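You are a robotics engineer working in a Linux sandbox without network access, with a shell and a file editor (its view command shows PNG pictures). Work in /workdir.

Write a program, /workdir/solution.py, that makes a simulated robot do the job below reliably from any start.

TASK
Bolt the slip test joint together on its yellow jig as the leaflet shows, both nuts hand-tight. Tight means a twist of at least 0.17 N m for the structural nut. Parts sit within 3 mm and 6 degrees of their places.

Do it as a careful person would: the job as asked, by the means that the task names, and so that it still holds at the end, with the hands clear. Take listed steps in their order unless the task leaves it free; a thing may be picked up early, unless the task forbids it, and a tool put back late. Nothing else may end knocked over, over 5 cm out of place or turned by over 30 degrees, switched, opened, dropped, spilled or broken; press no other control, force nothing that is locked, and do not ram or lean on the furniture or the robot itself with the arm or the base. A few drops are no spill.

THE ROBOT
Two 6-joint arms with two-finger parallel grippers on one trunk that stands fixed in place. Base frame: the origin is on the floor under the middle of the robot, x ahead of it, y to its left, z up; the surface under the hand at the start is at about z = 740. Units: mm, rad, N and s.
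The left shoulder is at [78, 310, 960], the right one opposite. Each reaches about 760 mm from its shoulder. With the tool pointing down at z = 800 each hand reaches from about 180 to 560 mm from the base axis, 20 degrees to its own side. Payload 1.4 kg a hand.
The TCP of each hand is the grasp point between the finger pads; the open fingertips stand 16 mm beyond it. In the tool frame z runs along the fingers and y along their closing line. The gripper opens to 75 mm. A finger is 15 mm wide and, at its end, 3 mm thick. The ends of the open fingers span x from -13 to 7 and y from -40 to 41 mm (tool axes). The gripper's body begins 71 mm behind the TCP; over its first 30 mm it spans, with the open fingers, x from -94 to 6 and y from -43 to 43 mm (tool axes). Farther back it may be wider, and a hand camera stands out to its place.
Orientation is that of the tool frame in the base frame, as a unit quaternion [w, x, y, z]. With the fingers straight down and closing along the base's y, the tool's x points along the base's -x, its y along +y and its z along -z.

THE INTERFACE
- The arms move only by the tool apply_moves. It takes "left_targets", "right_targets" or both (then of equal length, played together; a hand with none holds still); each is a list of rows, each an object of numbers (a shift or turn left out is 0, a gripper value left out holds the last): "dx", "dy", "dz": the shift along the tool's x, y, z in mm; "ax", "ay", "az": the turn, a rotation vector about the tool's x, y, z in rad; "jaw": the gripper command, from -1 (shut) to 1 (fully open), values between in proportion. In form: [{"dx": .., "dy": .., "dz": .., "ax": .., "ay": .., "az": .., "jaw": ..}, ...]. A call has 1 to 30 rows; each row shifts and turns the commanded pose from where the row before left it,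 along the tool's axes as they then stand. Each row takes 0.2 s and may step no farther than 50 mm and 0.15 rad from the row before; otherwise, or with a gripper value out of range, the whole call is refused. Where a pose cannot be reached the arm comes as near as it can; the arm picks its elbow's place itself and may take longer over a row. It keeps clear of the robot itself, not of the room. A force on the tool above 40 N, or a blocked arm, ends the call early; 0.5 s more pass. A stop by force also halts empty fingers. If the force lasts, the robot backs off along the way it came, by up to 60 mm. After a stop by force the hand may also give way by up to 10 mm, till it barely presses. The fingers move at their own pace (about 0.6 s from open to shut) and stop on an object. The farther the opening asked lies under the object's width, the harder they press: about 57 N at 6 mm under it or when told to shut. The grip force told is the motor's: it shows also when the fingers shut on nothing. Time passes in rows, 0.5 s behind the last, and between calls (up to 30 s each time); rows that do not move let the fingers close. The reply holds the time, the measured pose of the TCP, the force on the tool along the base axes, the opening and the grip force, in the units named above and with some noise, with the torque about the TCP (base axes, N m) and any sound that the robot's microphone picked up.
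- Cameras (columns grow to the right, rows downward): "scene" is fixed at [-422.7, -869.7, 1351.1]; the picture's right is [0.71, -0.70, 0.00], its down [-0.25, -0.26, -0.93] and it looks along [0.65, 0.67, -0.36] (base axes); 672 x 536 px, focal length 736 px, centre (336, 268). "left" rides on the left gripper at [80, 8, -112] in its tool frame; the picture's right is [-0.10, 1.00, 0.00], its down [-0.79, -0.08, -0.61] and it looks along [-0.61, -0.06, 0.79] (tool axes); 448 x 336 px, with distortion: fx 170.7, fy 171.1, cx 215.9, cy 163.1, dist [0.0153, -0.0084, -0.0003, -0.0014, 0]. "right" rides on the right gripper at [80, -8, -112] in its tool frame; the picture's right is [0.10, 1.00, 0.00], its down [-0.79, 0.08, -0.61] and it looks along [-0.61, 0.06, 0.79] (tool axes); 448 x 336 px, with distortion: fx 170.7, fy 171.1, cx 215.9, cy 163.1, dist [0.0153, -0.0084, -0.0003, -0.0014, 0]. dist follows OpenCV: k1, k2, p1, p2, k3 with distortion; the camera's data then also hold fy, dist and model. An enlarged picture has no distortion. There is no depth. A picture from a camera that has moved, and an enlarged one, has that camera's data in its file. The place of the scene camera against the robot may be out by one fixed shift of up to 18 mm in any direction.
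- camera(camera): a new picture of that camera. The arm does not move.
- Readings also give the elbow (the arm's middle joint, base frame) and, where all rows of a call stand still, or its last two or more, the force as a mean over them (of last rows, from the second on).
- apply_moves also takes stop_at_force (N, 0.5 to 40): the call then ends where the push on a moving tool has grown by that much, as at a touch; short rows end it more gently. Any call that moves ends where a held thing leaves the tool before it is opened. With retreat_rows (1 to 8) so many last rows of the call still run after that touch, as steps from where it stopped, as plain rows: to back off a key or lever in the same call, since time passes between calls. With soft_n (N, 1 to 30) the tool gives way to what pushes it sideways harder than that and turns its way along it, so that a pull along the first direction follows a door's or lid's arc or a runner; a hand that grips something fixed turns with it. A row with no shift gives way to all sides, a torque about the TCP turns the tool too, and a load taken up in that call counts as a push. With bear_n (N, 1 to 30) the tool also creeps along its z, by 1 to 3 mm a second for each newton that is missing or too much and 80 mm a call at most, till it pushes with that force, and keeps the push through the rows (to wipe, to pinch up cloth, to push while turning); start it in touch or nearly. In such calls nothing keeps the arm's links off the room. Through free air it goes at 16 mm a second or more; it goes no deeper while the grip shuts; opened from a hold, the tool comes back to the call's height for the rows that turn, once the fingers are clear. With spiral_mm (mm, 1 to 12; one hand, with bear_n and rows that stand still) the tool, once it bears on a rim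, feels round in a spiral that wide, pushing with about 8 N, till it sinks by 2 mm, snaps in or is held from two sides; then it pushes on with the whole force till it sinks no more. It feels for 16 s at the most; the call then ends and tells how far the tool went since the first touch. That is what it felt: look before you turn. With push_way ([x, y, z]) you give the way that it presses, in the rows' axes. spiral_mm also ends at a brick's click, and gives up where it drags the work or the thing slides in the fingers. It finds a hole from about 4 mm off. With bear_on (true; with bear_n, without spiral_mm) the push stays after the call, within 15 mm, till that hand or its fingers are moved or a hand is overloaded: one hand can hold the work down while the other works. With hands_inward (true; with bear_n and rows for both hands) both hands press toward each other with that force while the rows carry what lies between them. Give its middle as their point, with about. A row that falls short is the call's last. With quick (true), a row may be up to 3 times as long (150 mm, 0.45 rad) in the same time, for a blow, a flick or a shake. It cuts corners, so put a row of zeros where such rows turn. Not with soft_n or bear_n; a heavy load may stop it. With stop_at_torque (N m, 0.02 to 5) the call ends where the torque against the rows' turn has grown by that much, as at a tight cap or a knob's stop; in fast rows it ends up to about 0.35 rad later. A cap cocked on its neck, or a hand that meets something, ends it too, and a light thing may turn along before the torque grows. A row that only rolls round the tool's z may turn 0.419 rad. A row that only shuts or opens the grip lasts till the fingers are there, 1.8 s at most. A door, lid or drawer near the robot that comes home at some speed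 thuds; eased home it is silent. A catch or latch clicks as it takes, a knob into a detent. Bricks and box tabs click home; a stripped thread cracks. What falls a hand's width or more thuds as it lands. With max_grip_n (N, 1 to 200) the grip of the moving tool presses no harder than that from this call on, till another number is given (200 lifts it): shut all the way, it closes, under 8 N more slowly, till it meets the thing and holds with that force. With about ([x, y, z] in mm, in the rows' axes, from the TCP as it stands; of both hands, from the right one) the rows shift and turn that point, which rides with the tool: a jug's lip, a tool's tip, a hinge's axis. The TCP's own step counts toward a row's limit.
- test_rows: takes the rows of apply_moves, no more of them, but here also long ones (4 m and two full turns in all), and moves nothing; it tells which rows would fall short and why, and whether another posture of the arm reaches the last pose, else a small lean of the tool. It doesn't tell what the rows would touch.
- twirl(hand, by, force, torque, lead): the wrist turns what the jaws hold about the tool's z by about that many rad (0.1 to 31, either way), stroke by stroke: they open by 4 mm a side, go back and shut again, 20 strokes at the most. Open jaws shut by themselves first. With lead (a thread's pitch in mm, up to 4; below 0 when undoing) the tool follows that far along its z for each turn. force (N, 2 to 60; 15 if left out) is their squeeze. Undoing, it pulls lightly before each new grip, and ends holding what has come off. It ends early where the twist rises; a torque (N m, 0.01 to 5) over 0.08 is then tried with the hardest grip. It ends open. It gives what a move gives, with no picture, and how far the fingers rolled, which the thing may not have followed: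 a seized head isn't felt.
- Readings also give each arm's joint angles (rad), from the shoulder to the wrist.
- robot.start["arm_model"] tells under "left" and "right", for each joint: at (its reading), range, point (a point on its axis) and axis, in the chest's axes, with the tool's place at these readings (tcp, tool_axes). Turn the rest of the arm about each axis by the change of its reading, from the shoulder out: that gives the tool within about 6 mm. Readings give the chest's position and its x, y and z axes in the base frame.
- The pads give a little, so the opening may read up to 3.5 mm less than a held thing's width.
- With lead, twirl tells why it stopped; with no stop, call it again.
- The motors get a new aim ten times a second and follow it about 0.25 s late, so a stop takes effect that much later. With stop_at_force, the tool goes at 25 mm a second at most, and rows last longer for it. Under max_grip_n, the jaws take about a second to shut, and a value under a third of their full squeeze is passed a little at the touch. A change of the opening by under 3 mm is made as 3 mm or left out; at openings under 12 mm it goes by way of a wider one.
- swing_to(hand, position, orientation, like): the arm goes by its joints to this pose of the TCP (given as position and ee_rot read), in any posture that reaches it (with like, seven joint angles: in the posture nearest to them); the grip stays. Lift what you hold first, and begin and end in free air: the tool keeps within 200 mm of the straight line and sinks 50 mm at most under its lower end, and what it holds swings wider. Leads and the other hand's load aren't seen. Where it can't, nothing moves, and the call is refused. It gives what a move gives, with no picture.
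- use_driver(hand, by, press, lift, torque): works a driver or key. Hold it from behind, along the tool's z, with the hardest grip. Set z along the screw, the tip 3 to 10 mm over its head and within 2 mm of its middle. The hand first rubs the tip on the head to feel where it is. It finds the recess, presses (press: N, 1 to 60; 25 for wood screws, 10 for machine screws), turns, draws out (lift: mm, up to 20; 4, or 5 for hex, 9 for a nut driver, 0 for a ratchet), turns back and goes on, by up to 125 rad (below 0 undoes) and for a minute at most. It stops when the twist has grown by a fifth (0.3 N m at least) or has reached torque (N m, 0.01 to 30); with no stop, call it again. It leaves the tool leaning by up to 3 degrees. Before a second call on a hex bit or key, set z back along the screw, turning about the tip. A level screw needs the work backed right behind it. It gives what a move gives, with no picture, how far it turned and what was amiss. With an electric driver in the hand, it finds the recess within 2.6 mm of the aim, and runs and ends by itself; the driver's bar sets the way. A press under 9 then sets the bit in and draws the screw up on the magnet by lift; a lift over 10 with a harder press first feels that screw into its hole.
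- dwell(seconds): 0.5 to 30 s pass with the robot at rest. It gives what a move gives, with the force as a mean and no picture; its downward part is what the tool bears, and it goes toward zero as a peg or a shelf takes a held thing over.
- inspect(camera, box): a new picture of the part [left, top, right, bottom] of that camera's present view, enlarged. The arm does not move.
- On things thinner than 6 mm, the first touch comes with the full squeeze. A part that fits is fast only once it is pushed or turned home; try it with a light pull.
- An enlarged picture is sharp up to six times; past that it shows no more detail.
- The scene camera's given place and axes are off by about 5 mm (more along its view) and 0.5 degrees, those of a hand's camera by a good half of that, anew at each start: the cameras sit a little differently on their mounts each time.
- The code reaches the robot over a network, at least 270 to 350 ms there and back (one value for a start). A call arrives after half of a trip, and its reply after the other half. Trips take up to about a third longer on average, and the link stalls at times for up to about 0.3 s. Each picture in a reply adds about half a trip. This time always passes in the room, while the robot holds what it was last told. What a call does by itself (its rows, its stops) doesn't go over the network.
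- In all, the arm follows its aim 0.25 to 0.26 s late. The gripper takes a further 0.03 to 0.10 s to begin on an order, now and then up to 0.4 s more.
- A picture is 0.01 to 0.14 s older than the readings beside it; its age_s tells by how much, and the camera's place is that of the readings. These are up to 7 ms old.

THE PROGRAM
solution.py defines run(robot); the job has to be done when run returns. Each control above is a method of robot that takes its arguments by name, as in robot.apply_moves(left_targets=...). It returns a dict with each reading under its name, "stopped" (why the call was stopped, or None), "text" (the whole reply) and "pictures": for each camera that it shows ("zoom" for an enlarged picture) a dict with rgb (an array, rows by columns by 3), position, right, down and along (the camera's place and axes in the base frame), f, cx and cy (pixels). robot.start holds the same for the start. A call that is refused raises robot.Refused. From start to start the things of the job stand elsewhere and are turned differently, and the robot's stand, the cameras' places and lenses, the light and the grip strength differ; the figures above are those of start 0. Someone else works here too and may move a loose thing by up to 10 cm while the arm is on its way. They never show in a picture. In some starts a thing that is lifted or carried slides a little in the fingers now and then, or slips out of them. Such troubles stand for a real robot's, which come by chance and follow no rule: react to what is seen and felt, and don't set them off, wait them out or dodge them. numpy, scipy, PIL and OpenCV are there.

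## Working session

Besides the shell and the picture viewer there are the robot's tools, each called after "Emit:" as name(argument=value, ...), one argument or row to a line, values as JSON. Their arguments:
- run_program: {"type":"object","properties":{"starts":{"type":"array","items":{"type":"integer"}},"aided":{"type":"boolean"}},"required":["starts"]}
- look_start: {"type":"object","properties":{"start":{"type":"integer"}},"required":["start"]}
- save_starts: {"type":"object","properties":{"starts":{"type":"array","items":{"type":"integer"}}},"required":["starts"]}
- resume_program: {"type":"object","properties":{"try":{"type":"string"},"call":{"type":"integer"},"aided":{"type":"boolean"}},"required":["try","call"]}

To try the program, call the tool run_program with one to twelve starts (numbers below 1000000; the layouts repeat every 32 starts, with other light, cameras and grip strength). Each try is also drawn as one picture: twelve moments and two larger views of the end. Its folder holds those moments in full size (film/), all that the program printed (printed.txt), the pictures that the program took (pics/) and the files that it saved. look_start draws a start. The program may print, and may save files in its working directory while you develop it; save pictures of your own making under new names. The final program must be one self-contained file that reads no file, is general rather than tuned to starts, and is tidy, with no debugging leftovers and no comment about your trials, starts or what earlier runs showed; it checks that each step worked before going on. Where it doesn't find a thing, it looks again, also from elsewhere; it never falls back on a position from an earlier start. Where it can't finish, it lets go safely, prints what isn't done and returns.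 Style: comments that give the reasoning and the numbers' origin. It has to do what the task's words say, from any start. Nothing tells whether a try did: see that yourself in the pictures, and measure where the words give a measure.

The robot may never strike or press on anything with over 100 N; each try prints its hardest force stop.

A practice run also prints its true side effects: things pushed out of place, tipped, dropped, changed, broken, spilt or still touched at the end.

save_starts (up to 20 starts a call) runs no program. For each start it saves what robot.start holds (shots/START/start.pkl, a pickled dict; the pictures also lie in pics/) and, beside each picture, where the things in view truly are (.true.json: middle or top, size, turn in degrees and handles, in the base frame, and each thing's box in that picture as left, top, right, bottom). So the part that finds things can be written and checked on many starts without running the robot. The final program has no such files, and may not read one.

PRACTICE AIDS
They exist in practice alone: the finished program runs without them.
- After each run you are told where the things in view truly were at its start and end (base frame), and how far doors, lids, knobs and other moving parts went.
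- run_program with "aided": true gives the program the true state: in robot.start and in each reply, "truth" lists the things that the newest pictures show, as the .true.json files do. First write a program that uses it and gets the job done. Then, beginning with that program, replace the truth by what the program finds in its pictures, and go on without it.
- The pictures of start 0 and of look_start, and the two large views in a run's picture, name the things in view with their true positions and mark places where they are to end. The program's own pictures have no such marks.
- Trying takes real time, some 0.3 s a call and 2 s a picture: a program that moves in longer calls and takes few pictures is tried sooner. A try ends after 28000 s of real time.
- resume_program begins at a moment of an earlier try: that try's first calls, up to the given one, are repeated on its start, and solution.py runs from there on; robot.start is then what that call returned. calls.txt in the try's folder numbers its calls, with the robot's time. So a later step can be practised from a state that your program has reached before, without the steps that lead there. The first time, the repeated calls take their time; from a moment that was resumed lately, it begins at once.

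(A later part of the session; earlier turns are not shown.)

```bash
cd /workdir && cat src/b_parts.py src/g_scene.py
```

```text
# ---------------------------------------------------------------------------
# The parts. Sizes are those of the M16 set as measured in enlarged pictures.
# Each part's origin is the middle of its underside; long sides run along y.
# ---------------------------------------------------------------------------

PEDESTALS = [(x, y) for x in (-90, -20) for y in (70, 0)]


def jig_shape():
    shape = Shape()
    shape.prism(rectangle(100, 260), 2, 15, 1.2)
    for side in (1, -1):
        outer, mouth, seat = (polygon(6, size, 0, 30 * side) for size in (36.4, 28, 25.1))
        shape.prism(outer, 15, 23.2, holes=[upright(polygon(6, 26, 0, 30 * side), 14, 24)])
        shape.rim(mouth, 23.2, (-1, 0.8), (0, 1))
        shape.rim(seat, 21.4, (-1, 0), (-1, 0.8))
        shape.rim(seat, 15, (-1, 0), (0, -1))
        shape.prism(rectangle(67.2, 17, 0, 107 * side), 15, 35)
        for x in (29.6, -29.6):
            foot, ridge = rectangle(8, 17, x, 107 * side), rectangle(4, 17, x, 107 * side)
            shape.posts(foot, 35, 40.5)
            shape.rim(ridge, 42.8, (1, 0.5), (0, 1))
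            shape.solid(np.vstack([upright(foot, 35, 40.5), upright(ridge, 35, 42.8)]))
    return shape


def bolt_shape():
    shape = Shape(0.5)
    shape.prism(polygon(6, 24), 0, 10, 1.1)
    shape.flanks(0, 0, 15.9, 10, 53.3)
    shape.circle(0, 0, 10, 15.9, (1, 0), (0, -1))
    shape.circle(0, 0, 53.3, 15.9, (1, 0), (1, 1))
    shape.circle(0, 0, 55.3, 12.7, (1, 1), (0, 1))
    shape.solid(np.vstack([upright(polygon(16, 15.6), 10, 53.3), upright(polygon(16, 12.5), 10, 55.3)]))
    return shape


def washer_shape():
    shape = Shape(0.5)
    shape.rod(0, 0, 30, 0, 4, [shape.bore(0, 0, 16.7, 0, 4)])
    return shape


def nut_shape():
    shape = Shape(0.5)
    shape.prism(polygon(6, 24), 0, 13, 0.7, [shape.bore(0, 0, 16.8, 0, 13)])
    return shape


def plate_shape(length, thickness, holes):
    shape = Shape(0.7)
    shape.prism(rectangle(50, length), 0, thickness, 0, [shape.bore(0, y, 18.5, 0, thickness) for y in holes])
    return shape


def rack_shape():
    shape = Shape(1.5)
    shape.prism(rectangle(300, 170), 0, 7.8, 1)
    for y in (36, -36):
        shape.solid(upright(rectangle(279, 10, 0, y), 7.8, 18))
    return shape


def tray_shape():
    shape = Shape(1.0)
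    shape.prism(rectangle(220, 190), 0, 7.8, 1)
    for x, y in PEDESTALS:
        shape.rod(x, y, 22.7, 7.8, 18)
    return shape


# Cross-sections of a finger in tool axes, from its tip up: z, the x of its front and back edge, and
# how far its inner and outer face lie beyond half the opening. The tips meet first.
FINGER = np.array([(16, 6.5, -7.5, 0, 3), (-11, 6.5, -33, 1.6, 7.7), (-42, 6.5, -62, 3.5, 20.5),
                   (-71, 6.5, -105, 5, 26)])


def finger_rings(opening, side):
    return np.array([[(x, side * (opening / 2 + y), z)
                      for x, y in ((front, inner), (front, outer), (back, outer), (back, inner))]
                     for z, front, back, inner, outer in FINGER])


def fingers_shape(opening):
    shape = Shape(0.5)
    for side in (1, -1):
        rings = finger_rings(opening, side)
        for k in range(4):
            shape.ridge(rings[:3, k], [(ring[k - 1], ring[k - 3]) for ring in rings[:2]], 0.75)
            shape.ridge(rings[0, [k - 1, k]], [(rings[1, k], rings[0, k - 3])], 0.75)
        for low, high in zip(rings, rings[1:]):
            shape.solid(np.vstack([low, high]), skin=0.6)
    return shape


def fingers_cover(opening):
    """The fingers as something that only hides; swollen, lest their edges pass for a part's."""
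    shape = Shape()
    for side in (1, -1):
        rings = finger_rings(opening, side)
        for low, high in zip(rings, rings[1:]):
            shape.solid(np.vstack([low, high]), skin=-0.5)
    shape.solid(upright(rectangle(100, 86, -44), -101, -71))
    return shape


def tub_shape():
    """A laundry tub by its foot and inner rim, with room over its middle for what is heaped in it."""
    shape = Shape(2.0)
    shape.rim(rectangle(280, 200), 0, (1, 0), (0, -1))
    shape.rim(rectangle(284, 202), 81, (1, 0), (0, 1))
    shape.solid(upright(rectangle(290, 210), 0, 81), skin=12.0)
    shape.solid(upright(rectangle(240, 140), 0, 150), skin=30.0)
    return shape


def leaflet_shape():
    """A card that leans away from the robot; its origin is the middle of its foot."""
    shape = Shape(2.0)
    up, left = np.array([np.sin(26 * DEG), 0, np.cos(26 * DEG)]), np.array([0, 210.0, 0])
    face = np.cross(up, unit(left))
    shape.line(-left, left, face, -up)
    for side in (left, -left):
        shape.line(side, side + 280 * up, face, side)
    for low in range(0, 280, 20):
        shape.solid([side + mark * up - depth * face
                     for side in (left, -left) for mark in (low, low + 20) for depth in (0, 3)])
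    return shape

# ---------------------------------------------------------------------------
# What is on the table: finding it, and keeping track of it.
# ---------------------------------------------------------------------------

TABLE = 740.0
PICTURE_NOISE = spread(0.3, 0.3, 0.3, 0.15, 0.15, 0.15)
SQUARE = np.arange(-25, 26, 5) * DEG  # the fixtures stand roughly square to the table


def painted(rgb, paint):
    """Which pixels may show that paint. The bounds are wide, since light and glare vary."""
    red, green, blue = np.moveaxis(rgb.astype(np.float32), -1, 0)
    total, light = red + green + blue + 60, rgb.max(-1)
    warm, yellow = (red - green) / total, (green - blue) / total
    if paint == "brass":
        return (yellow > 0.07) & (warm > 0)
    if paint == "wood":
        return (warm + yellow > 0.04) | (light > 225)
    if paint == "red":
        return ((warm > 0.035) | (light > 225)) & (yellow < 0.055)
    grey = (np.abs(warm) < 0.06) & (np.abs(yellow) < 0.05)
    return grey & (light < 105 if paint == "black" else light > 70)


class Kind:
    """What all things of one sort share. Only the parts to be fitted have a mass.

    Things look the same after a turn by 2 pi / alike. Each stance is a way in which they
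    can rest, given as their pose over a point of the surface that bears them.
    """

    def __init__(self, name, shape, alike=1, paint=None, mass=0.0, stances=(np.eye(4),), spots=None):
        self.name, self.shape, self.alike = name, shape, alike
        self.paint, self.mass, self.stances = paint, mass, stances
        self.corners = np.vstack([corners for corners, _, _ in shape.solids])
        self.middle = (self.corners.min(0) + self.corners.max(0)) / 2
        self.radius = np.linalg.norm(self.corners - self.middle, axis=1).max()
        inside = np.random.default_rng(0).uniform(self.corners.min(0), self.corners.max(0), (600, 3))
        self.spots = inside[shape.contains(inside, 1.2)][:24] if spots is None else spots  # where its paint shows
        # A part that has fallen may lean on something, with one end up by a centimetre or two.
        self.tumble = spread(3, 3, 5, 330 / self.radius, 330 / self.radius, 4)

    def range_doubt(self, view, T):
        """Blur makes a thing look half a millimetre wider or narrower, and so nearer or farther."""
        sight = apply(T, self.middle) - view.camera[:3, 3]
        error = np.r_[sight * 0.5 / np.ptp(self.corners[:, :2], axis=0).min(), 0, 0, 0]
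        return np.outer(error, error) if self.mass else 0


# A lying bolt rests on its head and its tip, 12 and 8 mm from its axis and 43 mm apart.
LYING = pose((-23, 0, 12.9), about(1, np.pi / 2 + np.arctan(4 / 43)) @ about(2, np.pi / 2))
ON_EDGE = pose((-6.5, 0, 12), about(1, np.pi / 2) @ about(2, np.pi / 2))  # a nut on one of its flats

JIG = Kind("jig", jig_shape())
TRAY = Kind("tray", tray_shape())
RACK = Kind("rack", rack_shape(), paint="wood", spots=np.array([(x, y, 7) for x in (-135, 0, 135) for y in (75, -75)]))
TUB = Kind("tub", tub_shape())
LEAFLET = Kind("leaflet", leaflet_shape())
# The masses (kg) are those of steel.
BOLT = Kind("bolt", bolt_shape(), 6, "black", 0.11, (np.eye(4), LYING))
WASHER = Kind("washer", washer_shape(), 36, "steel", 0.015)
NUT = Kind("nut", nut_shape(), 6, "brass", 0.03, (np.eye(4), ON_EDGE))
COVER = Kind("cover plate", plate_shape(116, 6, (30, -30)), 2, "steel", 0.25)
PULL = Kind("pull plate", plate_shape(120, 10, (32,)), 1, "red", 0.45)


class Ground:
    """The height of whatever stands on the table, on a grid of 1 mm."""

    CORNER, SIZE = np.array([0.0, -900.0]), np.array([1100, 1800])

    def __init__(self, things):
        heights = np.full(self.SIZE, TABLE, np.float32)
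        solids = [apply(thing.pose, corners) for thing in things for corners, _, _ in thing.kind.shape.solids]
        for corners in sorted(solids, key=lambda corners: corners[:, 2].max()):
            hull = cv2.convexHull(np.int32(16 * (corners[:, :2] - self.CORNER)[:, ::-1]).copy())
            cv2.fillConvexPoly(heights, hull, float(corners[:, 2].max()), shift=4)
        self.swollen = {0: heights}

    def fence(self, outline, height):
        """Raises the ground within a convex outline."""
        raised = np.zeros(self.SIZE, np.float32)
        cv2.fillConvexPoly(raised, np.int32(outline[:, :2] - self.CORNER)[:, ::-1].copy(), float(height))
        self.swollen = {0: np.maximum(self.swollen[0], raised)}

    def under(self, points, reach=0):
        """The greatest height within reach (mm) of some points."""
        if reach not in self.swollen:
            disc = cv2.getStructuringElement(cv2.MORPH_ELLIPSE, (2 * reach + 1,) * 2)
            self.swollen[reach] = cv2.dilate(self.swollen[0], disc)
        row, column = (np.clip(points[..., k] - self.CORNER[k] + 0.5, 0, self.SIZE[k] - 1).astype(int) for k in (0, 1))
        return self.swollen[reach][row, column]


def silhouette(view, bodies):
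    mask = np.zeros(view.valid.shape, np.uint8)
    for shape, T in bodies:
        for corners, _, _ in shape.solids:
            pixels, depth = view.pixels(apply(T, corners))
            if depth.min() > 5:
                cv2.fillConvexPoly(mask, cv2.convexHull(np.int32(pixels)), 1)
    return mask > 0


def round_about(place, reach):
    return place[0] - reach, place[0] + reach, place[1] - reach, place[1] + reach


def sweep(view, allowed, ground, kind, stance, yaws, area):
    """The likeliest poses of a thing in an area (x from, x to, y from, y to), on allowed pixels."""
    stride = float(np.clip(kind.radius / 14, 2.5, 7))
    if yaws is None:
        period = 2 * np.pi / (kind.alike if stance[2, 2] > 0.5 else 1)
        yaws = np.arange(0, period - 0.01, 2.2 * stride / kind.radius)
    # A plate bridges what is under it, a small part rests on what is under its middle.
    feet = np.c_[np.zeros(15), np.linspace(-55, 55, 15), np.zeros(15)] if kind.radius > 40 else np.zeros((1, 3))
    ticks = np.arange(-45, 45, stride) + stride / 2
    patch = np.array([(x, y, TABLE + 8) for x in ticks for y in ticks])
    found = []
    for corner in np.mgrid[area[0]:area[1]:90, area[2]:area[3]:90, :1].reshape(3, -1).T:
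        points = corner + patch + [45, 45, 0]
        pixels, depth = view.pixels(points)
        in_sight = points[view.cells(pixels)[2] & (depth > 50) & (points[:, 0] < area[1]) & (points[:, 1] < area[3])]
        for yaw in yaws if len(in_sight) else ():
            T = pose(turn=yaw) @ stance
            places = np.c_[in_sight[:, :2], ground.under(in_sight[:, None] + feet @ about(2, yaw).T).max(1)]
            if kind.paint:
                shown = view.share(allowed, places[:, None] + apply(T, kind.spots[:6]))
                places = places[(shown > (0.3 if kind.mass else 0.7)) & (places[:, 2] < TABLE + 75)]
            if not len(places):
                continue
            # The edges that face the camera hardly change within one patch, so they are worked out once.
            anchor = places[len(places) // 2]
            contour = Contour(view, [(kind.shape, shifted(T, anchor))], limit=70 + kind.radius)
            if len(contour) < 15:
                continue
            blur = max(1.4, 0.55 * stride * view.focal[0] / np.linalg.norm(anchor - view.camera[:3, 3]))
            scores = contour.shift_scores(places - anchor, blur)
            for _ in range(3):
                best = scores.argmax()
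                found.append((scores[best], shifted(T, places[best])))
                scores[np.linalg.norm(places - places[best], axis=1) < 15] = 0
    kept = []
    for score, T in sorted(found, key=lambda item: -item[0]):
        # The same place is tried again only at another height, or with the thing turned end for end.
        rivals = [other for other in kept if np.linalg.norm(apply(T - other, kind.middle) * [1, 1, 4]) < 15]
        if score > 0.16 and len(kept) < 7 and all(np.trace(T[:3, :3] @ other[:3, :3].T) < 0 for other in rivals):
            kept.append(T)
    return kept, spread(2 * stride, 2 * stride, 0.7, 0.2, 0.2, 2 * stride / kind.radius / DEG)


def rested(view, ground, kind, T):
    """Moves a fallen part along the line of sight, which a picture tells least, till it rests on something."""
    steps = np.arange(-15, 16)
    shifts = np.outer(steps, unit(apply(T, kind.middle) - view.camera[:3, 3]))
    points = apply(T, kind.shape.edges[:, :3]) + shifts[:, None]
    gaps = np.abs((points[..., 2] - ground.under(points)).min(1))
    return shifted(T, shifts[(np.minimum(gaps, 6) + 0.2 * np.abs(steps)).argmin()])


class Scene:
    def __init__(self, belief):
        self.belief = belief
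        self.things, self.spares = [], []
        self.doubted = []  # kinds and places of parts that weren't borne out

    def add(self, kind, T, doubt, base=None):
        thing = self.spares.pop() if self.spares else Thing(self.belief)
        thing.kind, thing.failed = kind, []
        thing.put(T, doubt, base)
        self.things.append(thing)
        return thing

    def remove(self, thing):
        self.things.remove(thing)
        self.spares.append(thing)

    def forget(self, part):
        """Drops a part that a closer look or a grasp didn't bear out."""
        self.doubted.append((part.kind, part.middle))
        self.remove(part)

    def mistrust(self, kind, T):
        """What it takes from a find's merit that the like was wrongly seen there before."""
        return 0.04 * sum(other is kind and np.linalg.norm(place - apply(T, kind.middle)) < 15
                          for other, place in self.doubted)

    def loose(self, kind):
        return [thing for thing in self.things if thing.kind is kind and not thing.base]

    def count(self, kind):
        return sum(thing.kind is kind for thing in self.things)

    def fixtures(self):
        return [thing for thing in self.things if not thing.kind.mass]

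    def cover(self, arm, view, but=None):
        """All that might hide something in a view."""
        return [thing.body for thing in self.things if thing is not but] + arm.bodies(view.tool)

    def compare(self, arm, view, thing, noise=0):
        """Fits a thing near where it is believed to be."""
        pivot = thing.pose[:3, 3]
        H = thing.sensitivity() - lever(pivot - arm.place(view).tool[:3, 3]) @ arm.sensitivity(view.read)
        prior = H @ self.belief.covariance @ H.T + PICTURE_NOISE + noise
        result = fit([view], [thing.body], self.cover(arm, view, thing), pivot, prior)
        result.lesson = (H, prior, untwist(result.motion, pivot), result.covariance)
        return result

    def identify(self, arm, view, plate):
        """Plates look alike in glare or half hidden, so a loose one is tried as either kind and either way round."""
        def trial(kind, origin, bonus=0.0):
            plate.kind, plate.origin = kind, origin
            paint = view.share(painted(view.rgb, kind.paint), apply(plate.pose, kind.spots))
            noise = kind.range_doubt(view, plate.pose) + (0 if kind is known else spread(3, 3, 3, 0, 0, 0))
            result = self.compare(arm, view, plate, noise)
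            return result.quality + 0.15 * paint + bonus, kind, origin, result

        known, origin = plate.kind, plate.origin
        trials = [trial(known, origin, 0.03), trial(PULL, origin @ pose(turn=np.pi))]
        trials.append(trial(COVER if known is PULL else PULL, origin))
        dbg("   identify", known.name, [round(float(t[0]), 2) for t in trials])  #dbg
        rivals = [item for item in trials[1:] if item[3].quality > SURE_FIT and item[3].count > 100]
        _, plate.kind, plate.origin, result = max(trials[:1] + rivals, key=lambda item: item[0])
        return result

    def measure(self, arm, view, thing, least=25):
        """Learns from a view where a thing is. Tells whether it is there, or None if too little of it shows."""
        loose, noise = thing.kind.mass and not thing.base, thing.kind.range_doubt(view, thing.pose)
        if loose and thing.kind in (COVER, PULL):
            result = self.identify(arm, view, thing)
        else:
            result = self.compare(arm, view, thing, noise)
        if loose and result.quality < 0.7 and result.count > 100:
            if self.compare(arm, view, thing, noise + thing.kind.tumble).merit > max(result.quality + 0.1, SURE_FIT):
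                thing.loosen(thing.kind.tumble)
                result = self.compare(arm, view, thing, noise)
                dbg("   tumbled")  #dbg
        dbg("   measure", thing.kind.name, "q", result.quality, "n", result.count, deg6(result.lesson[2]), "chi", chi(result))  #dbg
        if result.count < least:
            return None
        if result.quality > GOOD_FIT:
            self.belief.learn(*result.lesson)
            arm.place(view)
        return bool(result.quality > GOOD_FIT)

    def find_again(self, arm, view, fixture):
        """Looks round a fixture's place in case it has been moved, by 10 cm at the most."""
        free = ~silhouette(view, arm.bodies(arm.place(view).tool))
        old, needed = fixture.pose, SURE_FIT
        places, doubt = sweep(view, painted(view.rgb, fixture.kind.paint) | ~free, Ground([]), fixture.kind, np.eye(4),
                              yaw_of(old) + SQUARE, round_about(old[:2, 3], 135))
        others = [thing for thing in self.things if thing is not fixture and thing.base is not fixture]
        for T in places:
            cover = [thing.body for thing in others if not thing.kind.mass] + arm.bodies(view.tool)
            result = fit([view], [(fixture.kind.shape, T)], cover, T[:3, 3], doubt + spread(2, 2, 3, 1, 1, 1))
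            dbg("  again?", fixture.kind.name, result.quality, result.count, (result.motion @ T - old)[:3, 3])  #dbg
            if result.count > 120 and result.merit > needed:
                needed, T = result.merit, result.motion @ T
                fixture.put(pose([*T[:2, 3], old[2, 3]], yaw_of(T)), spread(5, 5, 0.7, 0.2, 0.2, 2))
        if needed > SURE_FIT:
            self.measure(arm, view, fixture)

    def bed(self, things):
        """What a part may lie on. The leaflet is barred, since it shows pictures of the parts."""
        ground = Ground(things)
        for leaflet in self.loose(LEAFLET):
            ground.fence(apply(leaflet.pose, upright(rectangle(300, 416, 138), 0, 0)[:4]), TABLE + 300)
        return ground

    def plausible(self, arm, view, paint, kind, T, bare):
        """Whether a part at this pose would show its paint, be partly clear of known parts, and be in nothing."""
        spots = apply(T, kind.spots)
        taken = silhouette(view, [thing.body for thing in self.things if thing.kind.mass] + arm.bodies(view.tool))
        inside = max(thing.kind.shape.contains(apply(inverse(thing.pose), spots), 1.5).mean() for thing in self.things)
        sunk = (spots[:, 2] < self.bed(self.fixtures()).under(spots) - 5).mean()
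        return view.share(~taken, spots) > bare and view.share(paint, spots) > 0.4 and inside < 0.15 and sunk < 0.3

    def shows_bores(self, arm, view, kind, T, merit):
        """Rails and rims can pass for a part's outline, but not for its holes. A clear fit may do without them."""
        if kind.shape.bores is None or merit > 0.8:
            return True
        cover = self.cover(arm, view) + [(kind.shape, T)]
        result = settle([view], [(kind.shape.bores, T)], cover, T[:3, 3], PICTURE_NOISE, np.eye(4), [(1.0,)])
        return result.quality > 0.4

    def discover(self, arm, view, kinds, area, yaws=None, fallen=False, needed=SURE_FIT):
        """Adds the things of some kinds that show in a view and are not yet known. A fallen part may lie on others."""
        free = ~silhouette(view, arm.bodies(arm.place(view).tool))
        found, bare = [], 0.3 if fallen else 0.7
        for kind in kinds:
            if kind.mass:
                paint = painted(view.rgb, kind.paint) & free
                ground = self.bed([thing for thing in self.things if fallen or thing.base or not thing.kind.mass])
            else:
                paint, ground = painted(view.rgb, kind.paint) | ~free, Ground([])
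            for stance in kind.stances:
                places, doubt = sweep(view, paint, ground, kind, stance, yaws, area)
                doubt = doubt + fallen * kind.tumble
                for T in places:
                    if not kind.mass or self.plausible(arm, view, paint, kind, T, bare):
                        trial = self.add(kind, T, doubt)
                        result = self.compare(arm, view, trial)
                        self.remove(trial)
                        fitted = result.motion @ T
                        dbg("   cand", kind.name, result.merit, result.count, apply(fitted, kind.middle), lean_of(fitted) / DEG, "fallen" * fallen)  #dbg
                        if result.count > 40 and self.shows_bores(arm, view, kind, fitted, result.merit):
                            guess = T, doubt
                            if fallen:
                                guess = rested(view, ground, kind, fitted), spread(3, 3, 1, 3, 3, 4)
                            found.append((result.merit - self.mistrust(kind, fitted), kind, paint, fitted, guess))
        for merit, kind, paint, fitted, guess in sorted(found, key=lambda item: -item[0]):
            if (merit > needed + 0.05 * fallen and self.plausible(arm, view, paint, kind, fitted, bare) if kind.mass
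                    else merit > GOOD_FIT and not self.loose(kind)):
                self.measure(arm, view, self.add(kind, *guess))
                needed = SURE_FIT  # one doubtful find is enough for a view
                dbg("  new", self.things[-1].kind.name, "q", merit, self.things[-1].middle, yaw_of(guess[0]) / DEG, lean_of(self.things[-1].pose) / DEG, "fallen" * fallen)  #dbg
```

```bash
cd /workdir && cat src/j_job.py
```

```text
# ---------------------------------------------------------------------------
# The job, as the leaflet has it.
# ---------------------------------------------------------------------------

POCKET_TOP, BOLT_TOP = 23.2, 70.3  # over the jig's foot
LEAD = 2.0 / (2 * np.pi)  # mm a radian, at the pitch of M16
# The task asks for 0.17 N m. Joint friction adds about 0.1 N m to the twist that is read and blurs it by as
# much again, and a nut that is hand-tight should not come loose at a touch.
HAND_TIGHT = 0.55
SNAG = 0.35  # N m more, by which a running nut is taken to have met something
# The chamfers catch a part from 2.5 mm off. One that lands beside them slides away from the shoulder as the
# soft arm presses on, so it is aimed 1 mm short. Later tries add shifts (mm) along the camera's line of sight,
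# which is least sure, first toward the shoulder, and then across it.
RETRIES = ((0, 0), (2, 0), (-2.5, 0), (0, 0), (4, 0), (-4.5, 0), (0, 2.5), (0, -2.5))


class Seat:
    """A part's place on the jig: y along it, the height of the part's underside, and its turn."""

    def __init__(self, kind, y, z, yaw=0.0):
        self.kind, self.y = kind, y
        self.pose = pose([0, y, z], yaw)
        self.rise = (POCKET_TOP if kind is BOLT else BOLT_TOP) - z  # so high over the seat, the part is free


SEATS = [Seat(BOLT, 30, 15), Seat(BOLT, -30, 15), Seat(WASHER, 30, 25), Seat(WASHER, -30, 25), Seat(COVER, 0, 29),
         Seat(PULL, 62, 35, np.pi), Seat(PULL, -62, 35), Seat(COVER, 0, 45),
         Seat(WASHER, 30, 51), Seat(WASHER, -30, 51), Seat(NUT, 30, 55), Seat(NUT, -30, 55)]


class Job(Worker):
    def __init__(self, robot):
        super().__init__(robot)
        self.fitted, self.done = {}, []
        self.misses = 0  # of the present seat

    def bolts(self, seat):
        """The bolts that a part goes over."""
        return [thing for other, thing in self.fitted.items()
                if other.kind is BOLT and seat.kind is not BOLT and other.y * seat.y >= 0]

    def target(self, seat):
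        T = self.jig.pose @ seat.pose
        if seat.kind in (WASHER, NUT):
            T[:2, 3] = apply(self.bolts(seat)[0].pose, [0, 0, 50])[:2]
        return T

    def planner(self, seat):
        return Planner(self.arms, self.ground(), seat.kind, self.target(seat), self.jig)

    def way_in(self, arm, seat):
        """The cost of fitting the part as it is held, and its turn for that."""
        cost, turn = leaving(arm, self.ground(), seat.kind, self.target(seat), inverse(arm.in_hand)[None], arm.width)
        return cost[0], turn[0]

    def fetch(self, seat):
        """Gets a part into a hand that can bring it to its seat."""
        kind = seat.kind
        if self.out and self.out.held and self.misses in (3, 6, 9):
            # The hold may be to blame for so many misses.
            self.put_aside(self.out, self.planner(seat))
        for _ in range(6):
            if self.out and self.out.held:
                if np.isfinite(self.way_in(self.out, seat)[0]):
                    return self.out
                self.put_aside(self.out, self.planner(seat))
            known = self.scene.loose(kind)
            self.search(kind, self.last_seen)
            self.last_seen = None
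            parts = self.scene.loose(kind)
            if not parts:
                raise Impasse(f"no {kind.name} is to be seen")
            # A part that was lost or has missed its seat goes first, as it may lie on others or in their way.
            found = [part for part in parts
                     if part not in known or (np.abs(apply(inverse(self.jig.pose), part.middle)[:2]) < (60, 140)).all()]
            planner = self.planner(seat)
            move = found and planner.first_move(found) or planner.first_move(parts)
            nearest = min(parts, key=lambda part: part.middle[0])
            if kind in (COVER, PULL) and nearest.middle[0] > 520:
                if (move is None or move.cost > (7 if nearest.middle[0] > 610 else 14)) and self.slide_nearer(nearest):
                    continue
            if move is None:
                # They may have been mistaken, so they are looked for anew.
                for part in parts:
                    self.scene.forget(part)
                raise Setback(f"no {kind.name} is within reach")
            self.take(move)
            if move.stop is not None:
                self.set_down(move.arm, move.stop)
        raise Setback(f"no hold on a {kind.name} would do")

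    def lower(self, arm, seat):
        """Takes the held part over its bolts or into its pocket: a nut onto the bolt's tip, all else to the seat."""
        turn = self.way_in(arm, seat)[1]
        things = [self.jig] + self.bolts(seat)
        inward = unit((arm.chain.base - self.target(seat)[:3, 3]) * [1, 1, 0])

        def goal(height):
            return shifted(self.target(seat) @ turn @ inverse(arm.in_hand), height * UP)

        def short(height):
            T, (along, across) = goal(height), RETRIES[self.misses % len(RETRIES)]
            sight = np.cross(T[:3, 1], UP)
            # The arm is stiffest along its fingers, so a tilted hand wedges a bolt's head against the far chamfer.
            early = 1 + (seat.kind is BOLT) * np.interp(tilt_of(T), (25 * DEG, 55 * DEG), (0, 1.6))
            return shifted(T, early * inward + along * np.copysign(1, sight @ inward) * sight + across * T[:3, 1])

        def look():
            if False in self.watch(arm, things)[:1]:
                self.take_bearings(arm)

        def sinks(aim, heights, enough):
            """Aims ever lower till all of the part is low enough. The arm gives about 1 N for each millimetre."""
            for height in heights:
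                lined_up = [aim(seat.rise + 3)] if height == heights[0] and aim is short else []
                arm.glide(*lined_up, aim(height), pace=0.2)
                self.watch(arm, things)
                T = arm.pose @ arm.in_hand
                off = T[:3, 3] - self.target(seat)[:3, 3]
                dbg("  lowered to", float(height), "off", off, "lean", lean_of(T) / DEG, "enough", float(enough), "F", arm.force, tru(seat.kind, arm))  #dbg
                if np.hypot(*off[:2]) > 3.8:
                    return False
                if off[2] + lean_of(T) * seat.kind.radius / 2 < enough:
                    return True
            return False

        dbg("offer", seat.kind.name, seat.y, "ht", ht(goal(0)), "margin", arm.margin(goal(seat.rise)))  #dbg
        for bolt in things[1:]:
            bolt.loosen(spread(0.2, 0.2, 0.1, 0.3, 0.3, 1))
        if seat.kind in (COVER, PULL):
            # A plate hides what is under it, so the bolts are first looked at from beside them.
            self.travel(arm, shifted(goal(seat.rise + 30), [-60, 0, 0]))
            self.take_bearings(arm)
            view = arm.close_up(apply(self.jig.pose, upright(rectangle(100, 150), 15, 70)))
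            for thing in [self.jig, *self.fitted.values()]:
                self.scene.measure(arm, view, thing, 60)
            arm.glide(goal(seat.rise + 30), pace=0.6)
            arm.trim()
        else:
            self.travel(arm, goal(seat.rise + 34))
            self.take_bearings(arm)
        look()
        self.steer(arm, short, (seat.rise + 18, seat.rise + 7), look, 1.9)
        back = short(seat.rise + 12)
        if seat.kind is NUT:
            entered = sinks(short, (seat.rise - 4, seat.rise - 8), seat.rise - 1)
        else:
            # Where the fingers have no room lower down, the part slides the last bit by itself.
            drop = max(-1, *(0.5 - room(self.ground(), goal(0)[None], arm.width + gap)[0] for gap in (0, 12)))
            entered = (sinks(short, (seat.rise - 7, seat.rise - 13), seat.rise - 4)
                       and sinks(goal, (drop, drop - 5), drop + 4.5 + 2 * min(self.misses, 3)))
        if not entered:
            arm.glide(back, pace=0.3)
            raise Blocked(f"the {seat.kind.name} doesn't go down")

    def on_seat(self, arm, seat, T):
        """Looks, if need be from further back too, whether a part that was let go near a pose lies on its seat."""
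        target = self.target(seat)
        period = 2 * np.pi / seat.kind.alike
        target = target @ pose(turn=period * np.round(yaw_of(inverse(target) @ T) / period))
        part = self.scene.add(seat.kind, target, spread(1, 1, 2, 2, 2, 3), self.jig)
        for again in (False, True):
            if again:
                with suppress(Halted):
                    self.overlook(*target[:2, 3], arm)
                part.put(target, spread(1.5, 1.5, 4, 4, 4, 4), self.jig)
            view = arm.close_up(np.vstack([part.corners] + [bolt.corners for bolt in self.bolts(seat)]), 14)
            for thing in [self.jig] + self.bolts(seat):
                self.scene.measure(arm, view, thing, 60)
            seen = self.scene.measure(arm, view, part)
            off = untwist(part.pose @ inverse(target), target[:3, 3])
            dbg("confirm", seat.kind.name, seat.y, seen, deg6(off), tru(seat.kind, arm))  #dbg
            if seen and off[2] < 3 and lean_of(part.pose) < 4 * DEG:
                # A bolt's head has only half a millimetre of play in its pocket.
                off *= [0, 0, 0, 0, 0, 1] if seat.kind is BOLT else [1, 1, 0, 0, 0, 1]
                part.put(twist(off, target[:3, 3]) @ target, spread(0.35, 0.35, 0.2, 0.2, 0.2, 1.5), self.jig)
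                self.fitted[seat] = part
                return True
        if seen:
            part.put(part.pose, spread(1, 1, 1, 2, 2, 3))
        else:
            self.scene.remove(part)
        return False

    # -- the nuts -------------------------------------------------------------------------------

    def stroke(self, arm, seat, angle, height):
        """Spins a nut clockwise from a height over its seat. Tells whether the twist stopped it."""
        axis, start = self.target(seat)[:3, 3], arm.wanted
        # Till the thread has taken, the hand goes slowly and leans on the nut by 2 mm of the arm's give.
        starting = height > seat.rise - 4.5
        path = arc(start, turned(start, -angle, axis), -angle, axis)
        path[1:, 2, 3] -= np.linspace(0, angle * LEAD, len(path))[1:] + 2 * starting
        try:
            arm.follow(path, 0.7 if starting else 1.2, stop_at_torque=SNAG)
        except Halted as halt:
            if "torque" not in str(halt):
                raise
            return True
        dbg("  stroke", angle / DEG, "miss", deg6(arm.miss(path[-1])), "F", arm.force, "M", arm.torque)  #dbg
        return False

    def tighten(self, arm, seat, angle):
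        """Turns a nut on step by step, and reads its twist after each. Tells whether it has become hand-tight."""
        axis, start = self.target(seat)[:3, 3], arm.wanted
        turn, step = 0.0, 2 * DEG
        while turn < angle:
            turn = min(turn + step, angle)
            arm.glide(shifted(turned(start, -turn, axis), -turn * LEAD * UP))
            lack = HAND_TIGHT - arm.twist_about(axis)
            dbg("  tighten", turn / DEG, "twist", float(HAND_TIGHT - lack), "open", arm.opening, "F", arm.force)  #dbg
            if lack <= 0:
                return True
            # Once a nut bears, its twist grows by about 1.3 N m a radian; a step makes up half of what lacks.
            step = np.clip(lack / 2.6, 2 * DEG, 2 * step)
        return False

    def note_nut(self, seat, height, yaw):
        T = pose(self.target(seat)[:3, 3] + height * UP, yaw)
        self.fitted[seat].put(T, spread(0.4, 0.4, 0.7, 1, 1, 4), self.jig)

    def nut_height(self, seat):
        return self.fitted[seat].pose[2, 3] - self.target(seat)[2, 3]

    def look_at_nut(self, arm, seat):
        nut, cover = self.fitted[seat], self.fitted[SEATS[7]]
        view = arm.close_up(np.r_[nut.corners, cover.corners], 6)
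        for thing in (cover, self.bolts(seat)[0]):
            self.scene.measure(arm, view, thing, 60)
        self.scene.measure(arm, view, nut)
        dbg("  nut", nut.pose[:3, 3] - self.target(seat)[:3, 3], "lean", lean_of(nut.pose) / DEG, "yaw", yaw_of(nut.pose) / DEG, tru(NUT, arm), tru(JIG, arm))  #dbg

    def start_nut(self, arm, seat):
        """Gives the nut on the bolt's tip its first stroke. Come what may, it is then let go and not pulled at."""
        T = arm.pose @ arm.in_hand
        height, before = T[2, 3] - self.target(seat)[2, 3], arm.pose
        angle = stroking(arm, self.ground(), before[None], self.target(seat)[:3, 3])[1][0]
        arm.held = None
        self.fitted[seat] = self.scene.add(NUT, T, spread(1, 1, 1, 1, 1, 1))
        try:
            self.stroke(arm, seat, angle, height)
        finally:
            self.note_nut(seat, min(height, seat.rise - 2.5), yaw_of(arm.pose @ inverse(before) @ T))
        arm.set_opening(NUT_GRIP.opening)

    def best_stroke(self, arm, nut, turns=(0,)):
        """The cost, the grasp and the angle of the best stroke on a nut, as it stands or turned a little."""
        grasps = np.concatenate([pose(turn=yaw_of(nut.pose) + turn) @ NUT_GRIP.tools for turn in turns])
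        costs, angles = stroking(arm, self.ground(nut), pose(nut.pose[:3, 3]) @ grasps, nut.pose[:3, 3])
        return costs.min(), grasps[costs.argmin()], angles[costs.argmin()]

    def grip_nut(self, arm, seat):
        """Takes a fresh grip on a nut that is on its bolt, and tells by what angle the hand can turn from there."""
        nut = self.fitted[seat]

        def tool(height=0):
            return shifted(grasp, nut.pose[:3, 3] + height * UP)

        for _ in range(4):
            (cost, grasp, angle), yaw = self.best_stroke(arm, nut), yaw_of(nut.pose)
            dbg(" regrip", arm.side, ht(tool()), "cost", float(cost), angle / DEG)  #dbg
            if not np.isfinite(cost):
                raise Setback("the nut is out of reach")
            if arm is self.out and np.linalg.norm(arm.pose[:3, 3] - nut.middle) < 25:
                back = wrap(yaw_of(tool() @ inverse(arm.wanted)) - np.pi / 2) + np.pi / 2
                arm.follow(arc(arm.wanted, tool(1), back, nut.pose[:3, 3]), 1.4)
                self.look_at_nut(arm, seat)
                arm.trim(0.5)
                dbg("  back, miss", deg6(arm.miss(tool())))  #dbg
                if size_of(arm.miss(tool())) > 2:
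                    arm.glide(tool())
            else:
                if self.out:
                    self.rise(self.out)
                self.travel(arm, hover(tool()), NUT_GRIP.opening)
                self.take_bearings(arm)
                self.look_at_nut(arm, seat)
                self.steer(arm, tool, (22, 0), lambda: self.look_at_nut(arm, seat), 2)
            # The fingers line up a nut that is turned by some degrees. For more, the stroke is chosen anew:
            # at the end of its reach, the hand can't simply turn further back.
            if abs(wrap(yaw_of(nut.pose) - yaw, np.pi / 3)) < 7 * DEG and size_of(arm.miss(tool())) < 6:
                break
        else:
            raise Setback("the hand doesn't get to the nut")
        arm.set_opening(0)
        dbg("  shut", arm.opening, deg6(arm.miss(tool())), "F", arm.force, "M", arm.torque)  #dbg
        if arm.opening < NUT_GRIP.width - 5:
            self.last_seen = nut.middle
            self.scene.remove(self.fitted.pop(seat))
            raise Setback("the nut is not on its bolt")
        self.note_nut(seat, self.nut_height(seat), yaw)
        return angle

    def run_down(self, seat):
        """Turns a started nut down stroke by stroke, since no hand reaches the bolts upright enough to twirl it."""
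        nut = self.fitted[seat]
        arm = min(self.arms, key=lambda arm: self.best_stroke(arm, nut, ROUND[:6:2])[0] + 0.6 * (arm is not self.out))
        stops = 0
        # The thread is under eight turns long, and a stroke is about a flat at the least.
        for _ in range(48):
            angle = self.grip_nut(arm, seat)
            height, yaw, before = self.nut_height(seat), yaw_of(nut.pose), arm.pose
            # A stop takes effect 0.25 s late, so the hand feels its way wherever the nut may come to bear.
            feeling = stops or height - angle * LEAD < 0.6
            stopped = self.tighten(arm, seat, angle) if feeling else self.stroke(arm, seat, angle, height)
            turn = wrap(yaw_of(arm.pose @ inverse(before)) + np.pi / 2) - np.pi / 2
            self.note_nut(seat, height + turn * LEAD, yaw + turn)
            arm.set_opening(NUT_GRIP.opening)
            dbg("  turned", turn / DEG, stopped)  #dbg
            # It is tight when it sits on its washer, and a fresh grip meets the twist again at once.
            stops = (stops + 1 if -turn < 15 * DEG else 1) if stopped else 0
            if stops >= 2 and self.nut_height(seat) < 1.8:
                self.rise(arm)
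                self.look_at_nut(arm, seat)  #dbg
                return
            if stops >= 4:
                raise Setback("the nut jams on its thread")
        raise Setback("the nut doesn't run down")

    # -- the whole job --------------------------------------------------------------------------

    def fit_part(self, seat):
        if seat not in self.fitted:
            arm = self.fetch(seat)
            try:
                self.lower(arm, seat)
            except Blocked:
                self.misses += 1
                raise
            if seat.kind is NUT:
                self.start_nut(arm, seat)
            else:
                T = arm.pose @ arm.in_hand
                self.let_go(arm)
                if not self.on_seat(arm, seat, T):
                    raise Setback(f"the {seat.kind.name} is not on its seat")
        if seat.kind is NUT:
            self.run_down(seat)

    def recover(self, seat):
        """Gets the hand clear after a setback, and takes note of a part that has slipped out."""
        arm = self.out
        if arm is None:
            return
        T = None
        if arm.held:
            arm.set_opening(0)
            if arm.has_slipped():
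                T, arm.held = arm.pose @ arm.in_hand, None
                self.last_seen = T[:3, 3]
        if not arm.held and arm.opening < FULLY_OPEN - 5:
            arm.set_opening(min(arm.opening + 14, FULLY_OPEN))
        self.rise(arm)
        if T is not None and seat.kind is not NUT and np.hypot(*(T - self.target(seat))[:2, 3]) < 12:
            self.on_seat(arm, seat, T)

    def work(self):
        self.survey()
        for seat in SEATS:
            if seat in self.fitted: self.done.append(seat); continue  #dbg
            checkpoint(self)  #dbg
            self.misses, trouble = 0, None
            for _ in range(12):
                try:
                    if trouble:
                        self.recover(seat)
                    self.fit_part(seat)
                    break
                except (Setback, Halted) as setback:
                    dbg("SETBACK", setback)  #dbg
                    trouble = setback
            else:
                raise trouble
            self.done.append(seat)

    def stand_back(self):
        """Leaves nothing in the hands, and takes them away from the work."""
        for _ in range(3):
            try:
                if self.out and self.out.held and not self.out.has_slipped():
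                    self.rise(self.out)
                    self.put_aside(self.out, self.planner(SEATS[len(self.done)]))
                elif self.out and len(self.done) < len(SEATS):
                    self.let_go(self.out)
                return self.park()
            except (Setback, Halted):
                continue


def run(robot):
    job = Job(robot)
    restore(job)  #dbg
    try:
        job.work()
    except Exception as reason:  # whatever ends the job, the hands are still to be emptied and taken away
        dbg("STOPPED", _tb.format_exc())  #dbg
        print(f"Stopped: {reason}. Not done:", ", ".join(seat.kind.name for seat in SEATS if seat not in job.done))
    job.stand_back()
```

```bash
cd /workdir && cat src/i_work.py
```

```text
# ---------------------------------------------------------------------------
# Moving about, looking for things, and carrying them.
# ---------------------------------------------------------------------------

NEEDED = {BOLT: 2, WASHER: 4, COVER: 2, PULL: 2, NUT: 2}
# The upper half of a hand camera's picture, which the fingers leave free, in three enlargements.
TILES = ((116, 1, 316, 151), (18, 1, 218, 151), (214, 1, 414, 151))


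class Setback(Exception):
    """A step didn't work out, and the job goes on from a new look at things."""


class Blocked(Setback):
    """The hand, its fingers or what they hold didn't get to their aim."""


class Impasse(Exception):
    """Trying again would be of no use."""


class Worker:
    def __init__(self, robot):
        belief = Belief()
        self.scene = Scene(belief)
        self.arms = self.right, self.left = [Arm(robot, side, belief) for side in ("right", "left")]
        self.out = None  # the arm that is over the table; the other one waits aside
        self.checked = []
        self.jig = self.last_seen = None

    def ground(self, but=None):
        ground = Ground([thing for thing in self.scene.things if thing is not but])
        if self.jig:
            # Beyond the plates' rack, other people's things may lie about.
            ground.fence(rectangle(1100, 500, 550, self.jig.pose[1, 3] + 465 + 250), TABLE + 70)
        return ground

    # -- moving about ---------------------------------------------------------------------------

    def travel(self, arm, goal, opening=None):
        """Goes by the joints, on the lowest arch that clears everything."""
        if self.out not in (None, arm):
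            self.park()
        self.out = arm
        ground = self.ground()
        share = np.linspace(0, 1, 40)[:, None]
        start, end = (arm.chain.joints(T)[0] for T in (arm.pose, goal))
        direct = arm.chain.forward(start + share * (end - start))[0]
        inward = unit((arm.chain.base - direct[:, :3, 3]) * [1, 1, 0])
        ends = [np.linalg.norm(direct[:, :3, 3] - direct[k, :3, 3], axis=1) for k in (0, -1)]
        options = []
        for up, back in ((0, 0), (20, 10), (45, 25), (40, 70), (80, 50), (120, 90)):
            path = poses(direct[:, :3, 3] + np.sin(np.pi * share) ** 0.6 * (up * UP + back * inward), direct[:, :3, :3])
            free = room(ground, path, max(arm.opening, opening or 0), 6)
            if arm.held:
                load = apply(arm.in_hand, arm.held.corners) @ path[:, :3, :3].transpose(0, 2, 1) + path[:, None, :3, 3]
                free = np.minimum(free, (load[..., 2] - ground.under(load, 14)).min(1))
            # Near its ends the way can't be roomier than they are.
            wanted = np.minimum(22, np.minimum(free[0] + 0.2 * ends[0], free[-1] + 0.2 * ends[1]) - 4)
            margin = arm.margin(path)
            strained = margin.min() < min(0.1, *margin[[0, -1]]) - 0.02
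            options.append((max((wanted - free).max(), 0) + 100 * strained, path))
        dbg(" travel", arm.side, goal[:3, 3], [round(float(o[0])) for o in options])  #dbg
        arm.follow(min(options, key=lambda option: option[0])[1], opening=opening)
        arm.trim()

    def rise(self, arm):
        """Straight up till what is held is off any bolt, and then back a little."""
        start, ground = arm.pose, self.ground()
        free, height = room(ground, start[None], arm.opening, 6)[0], 18
        if arm.held:
            load = apply(start @ arm.in_hand, np.r_[arm.held.corners, arm.held.spots])
            free = min(free, load[:, 2].min() - ground.under(load, 10).max())
            height = max(height, 6 - free)
        if free > 45:
            return
        with suppress(OutOfReach):
            arm.glide(shifted(start, height * UP), shifted(hover(start), max(height - 50, 0) * UP), pace=0.45)
            arm.trim()

    def steer(self, arm, goal, heights, look, tolerance):
        """Comes down to goal(height) for one height after another, with a look at each.

        Joints that turn back stick and slip. So a miss is made up for on the next step down,
        and at the last height by a small hop.
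        """
        for height in heights:
            arm.glide(goal(height), pace=0.6 if height > 12 else 0.35)
            look()
            dbg("  at", float(height), "miss", deg6(arm.miss(goal(height))), "lead", deg6(arm.lead), "F", arm.force)  #dbg
            # On the first step the arm's sag is not yet made up for.
            if arm.miss(goal(height))[2] < (-12 if height == heights[0] else -7):
                raise Blocked("the hand came down on something")
            arm.trim()
        for _ in range(2):
            if size_of(arm.miss(goal(height))) > tolerance:
                arm.glide(goal(height + 7), goal(height), pace=0.25)
                look()
                dbg("  hop", float(height), "miss", deg6(arm.miss(goal(height))), "lead", deg6(arm.lead), "F", arm.force)  #dbg
                arm.trim(0.5)

    def park(self):
        arm = self.out
        if arm:
            self.travel(arm, pose([270, np.sign(arm.chain.base[1]) * 450, 1000], DOWN), FULLY_OPEN)
            self.out = None

    # -- looking --------------------------------------------------------------------------------

    def take_bearings(self, arm):
        """A whole picture of the fixtures tells how the hand truly stands in this posture."""
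        view = arm.photo()
        for fixture in self.scene.fixtures():
            if fixture.kind not in (TUB, LEAFLET) and self.scene.measure(arm, view, fixture, 120) is False:
                self.scene.find_again(arm, view, fixture)
        return view

    def overlook(self, x, y, arm=None):
        """Takes a hand to where its camera has a place on the table in the upper half of its picture."""
        out, tilt = (np.interp(x, (300, 490, 700), values) for values in ((290, 400, 470), (-8, 13, 35)))
        arm = arm or (self.right if y < 0 else self.left)
        # An arm that would be stretched stays up to 150 mm more to its own side.
        places = np.array([out, y, 950]) + np.outer(np.arange(0, 151, 15), [0, np.sign(arm.chain.base[1]), 0])
        goals = poses(places, hand_turn(0, tilt * DEG))
        self.travel(arm, goals[np.minimum(arm.margin(goals), 0.15).argmax()], FULLY_OPEN)
        if arm not in self.checked and arm.find_fingers():
            self.checked.append(arm)
            dbg("fingers", (arm.mount - arm.stated_mount)[:3, 3])  #dbg
        return arm, self.take_bearings(arm)

    def missing(self):
        return [kind for kind, count in NEEDED.items() if self.scene.count(kind) < count]

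    def scan(self, arm, kinds, fallen=False, needed=SURE_FIT):
        """Looks for missing parts that lie flat and then, if one may have fallen, for such as lean on something."""
        def look_in(view, fallen):
            wanted = [kind for kind in kinds if kind in self.missing()]
            self.scene.discover(arm, view, wanted, area, None, fallen, needed)

        area = (240, 825, self.jig.pose[1, 3] - 520, self.jig.pose[1, 3] + 480)  # as far as the hands can take things
        views = []
        for box in TILES:
            if set(kinds) & set(self.missing()):
                views.append(arm.photo(box))
                for fixture in self.scene.fixtures():
                    if fixture.kind in (JIG, TRAY):
                        self.scene.measure(arm, views[-1], fixture, 150)
                look_in(views[-1], False)
        for view in views if fallen else ():
            look_in(view, True)

    def find_fixtures(self, kinds, areas, places, arm=None):
        """Looks for some fixtures from the first place, and from the others till the first of them is found."""
        for x, y in places:
            looking, view = self.overlook(x, y, arm)
            for kind in kinds:
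                if not self.scene.loose(kind):
                    self.scene.discover(looking, view, [kind], areas[kind], SQUARE)
            if self.scene.loose(kinds[0]):
                break

    def survey(self):
        """The jig is in the middle, bolts, washers and nuts are to its right, and the plates to its left."""
        self.find_fixtures([JIG], {JIG: (370, 730, -270, 270)}, ((490, -100), (490, 100), (650, -100), (650, 100)))
        if not self.scene.loose(JIG):
            raise Impasse("the jig is not to be seen")
        self.jig = self.scene.loose(JIG)[0]
        place = self.jig.pose[:2, 3]
        areas = {kind: round_about(place + offset, 135)
                 for kind, offset in ((TRAY, (0, -260)), (TUB, (50, -490)), (RACK, (0, 270)), (LEAFLET, (180, 0)))}
        for x, y, arm, fixtures, kinds in (
                (490, -260, self.right, (TRAY, TUB), (BOLT, WASHER, NUT)),
                (700, -260, self.right, (TRAY, TUB), (BOLT, WASHER, NUT)),
                (700, -30, self.right, (LEAFLET,), (BOLT, WASHER, NUT)),
                (490, 260, self.left, (RACK,), (COVER, PULL, BOLT)),
                (700, 260, self.left, (RACK, LEAFLET), (COVER, PULL, BOLT))):
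            places = [(x + dx, place[1] + y + dy) for dx, dy in ((0, 0), (-90, 70), (90, -70))]
            self.find_fixtures(fixtures, areas, places, arm)
            self.scan(arm, kinds)
        for kind in self.missing():
            self.search(kind)

    def search(self, kind, near=None):
        """Looks for missing parts of a kind from one place after another, beginning near a given one."""
        for other, count in NEEDED.items():
            # Where there are too many of a sort, one of them was mistaken.
            for part in self.scene.loose(other) if self.scene.count(other) > count else ():
                self.scene.remove(part)
        middle = self.jig.pose[1, 3]
        if near is None:
            near = self.jig.pose[:3, 3] + [0, 260 if kind in (COVER, PULL) else -260, 0]
        places = [(x, middle + y) for y in (-330, -170, 0, 170, 330) for x in (330, 560, 720)]
        places = [near[:2]] + sorted(places, key=lambda place: np.linalg.norm(place - near[:2]))
        # On the second round a fainter likeness will do; a close look comes before any grasp.
        for doubtful, (x, y) in product((0, 0.09), places):
            if kind in self.missing():
                self.scan(self.overlook(x, float(np.clip(y, -480, 480)))[0], NEEDED, True, SURE_FIT - doubtful)

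    def sight(self, arm, part):
        """A close look at one loose part, and if need be a wider one."""
        if self.scene.measure(arm, arm.close_up(part.corners, 9), part):
            return
        part.loosen(spread(6, 6, 2, 1, 1, 8))
        if not self.scene.measure(arm, arm.close_up(part.corners, 22), part):
            self.last_seen = part.middle
            self.scene.forget(part)
            raise Setback(f"a {part.kind.name} isn't where it was")

    # -- carrying -------------------------------------------------------------------------------

    def close_in(self, arm, part, tool, opening):
        """Brings the open hand to a pose at a part, which is given as a function of where that is seen."""
        def marks():
            return np.vstack([part.corners, apply(tool(), [0, 0, -100])])

        def look():
            self.sight(arm, part)
            if part.kind is not kind or np.abs(marks() - planned).max() > 10:
                raise Setback(f"the {part.kind.name} lies otherwise than thought")

        kind, planned = part.kind, marks()
        self.travel(arm, hover(tool()), opening)
        self.take_bearings(arm)
        look()
        self.steer(arm, lambda height: shifted(tool(), height * UP), (16, 0), look, 1.7)

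    def take(self, move):
        arm, part, grip = move.arm, move.part, move.grip
        dbg("take", part.kind.name, part.middle, arm.side, "cost", float(move.cost), "ht", ht(move.tool), "skew", move.skew / DEG, "stop" if move.stop is not None else "")  #dbg
        try:
            self.close_in(arm, part, lambda: move.tool, grip.opening)
            arm.set_opening(0)
            dbg("  shut", arm.opening, deg6(arm.miss(move.tool)))  #dbg
            # The pads give, so that a width reads up to 3.5 mm short.
            if not grip.width - 5 < arm.opening < grip.width + 1.5:
                raise Blocked(f"the fingers didn't close on the {part.kind.name}")
        except Blocked:
            part.loosen(spread(4, 4, 0.5, 0.5, 0.5, 8))
            part.failed.append(part.pose @ move.grasp)
            raise
        # The fingers centre the part along their closing line only.
        in_hand = shifted(inverse(move.grasp), arm.miss(move.tool)[:3] @ arm.pose[:3, :3] * [1, 0, 1])
        arm.held, arm.in_hand, arm.width = part.kind, in_hand, grip.width
        self.scene.remove(part)
        self.rise(arm)
        self.watch(arm)

    def watch(self, arm, things=()):
        """A close look at the held part, and at the things that it is to go on. Tells which of these showed."""
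        points = [apply(arm.pose @ arm.in_hand, arm.held.corners)] + [t.corners for t in things if t.kind.mass]
        if things and len(points) == 1:
            points.append(apply(self.jig.pose, upright(rectangle(50, 110), 15, 25)))
        for border in (8, 35):
            if arm.has_slipped():
                raise Setback("the part has slipped out of the fingers")
            view = arm.close_up(np.vstack(points), border)
            if arm.find_held(view, [thing.body for thing in self.scene.things]):
                break
            dbg("  HELD NOT SEEN")  #dbg
        return [self.scene.measure(arm, view, thing, 40) for thing in things]

    def let_go(self, arm):
        arm.set_opening(min(arm.opening + 14, FULLY_OPEN))
        arm.held = None
        self.rise(arm)

    def set_down(self, arm, stop):
        """Puts the held part on the mat, to be taken anew."""
        kind = arm.held

        def goal(height):
            return shifted(stop @ inverse(arm.in_hand), height * UP)

        self.travel(arm, hover(goal(0)))
        self.take_bearings(arm)
        self.steer(arm, goal, (10,), lambda: self.watch(arm), 4)
        arm.glide(goal(max(-2, -room(self.ground(), goal(0)[None], arm.width + 10)[0])), pace=0.2)
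        self.let_go(arm)
        self.sight(arm, self.scene.add(kind, stop, spread(3, 3, 0.7, 0.3, 0.3, 5)))

    def put_aside(self, arm, planner):
        """Sets the held part down where it is easily taken anew, or else right under the hand."""
        ground, T = planner.ground, arm.pose @ arm.in_hand
        load = apply(T, arm.held.corners)
        options = [(1e6, shifted(T, (ground.under(load).max() - load[:, 2].min()) * UP))]
        for stop, rest in planner.stops():
            # Where the fingers have no room lower down, it may fall the last 8 mm onto the mat.
            cost = strain(arm, ground, (stop @ inverse(arm.in_hand))[None], arm.width + 10, 8)[0]
            options.append((cost + rest, stop))
        dbg("put aside", float(min(o[0] for o in options)))  #dbg
        self.set_down(arm, min(options, key=lambda option: option[0])[1])

    def slide_nearer(self, part):
        """Hooks the fingers behind a plate, and draws it toward the robot as far as the way is free."""
        cost, arm, tool = hook(self.arms, self.ground(), part)
        toward = -part.pose[:3, 0] * np.sign(part.pose[0, 0])
        others = self.ground(part)
        near_side = apply(part.pose, np.mgrid[:1, -60:61:5, :1].reshape(3, -1).T) + 25 * toward
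        ways = np.arange(0, 151, 5)
        blocked = others.under(near_side + ways[:, None, None] * toward, 2).max(1) > part.pose[2, 3] + 2
        way = min(ways[blocked], default=150) - 25  # a finger has to fit in front of it
        dbg("slide", part.middle, "cost", float(cost), ht(part.pose @ tool), way)  #dbg
        if not np.isfinite(cost) or way < 30:
            return False
        self.close_in(arm, part, lambda: part.pose @ tool, HOOK_OPENING)
        end = shifted(part.pose @ tool, (way + 5) * toward)
        part.put(shifted(part.pose, way * toward), spread(7, 4, 0.5, 0.3, 0.3, 4))
        arm.glide(end, pace=0.25)
        dbg("  slid miss", deg6(arm.miss(end)), "F", arm.force)  #dbg
        arm.glide(shifted(end, 18 * UP - 6 * toward), hover(end), pace=0.45)
        self.sight(arm, part)
        return True
```

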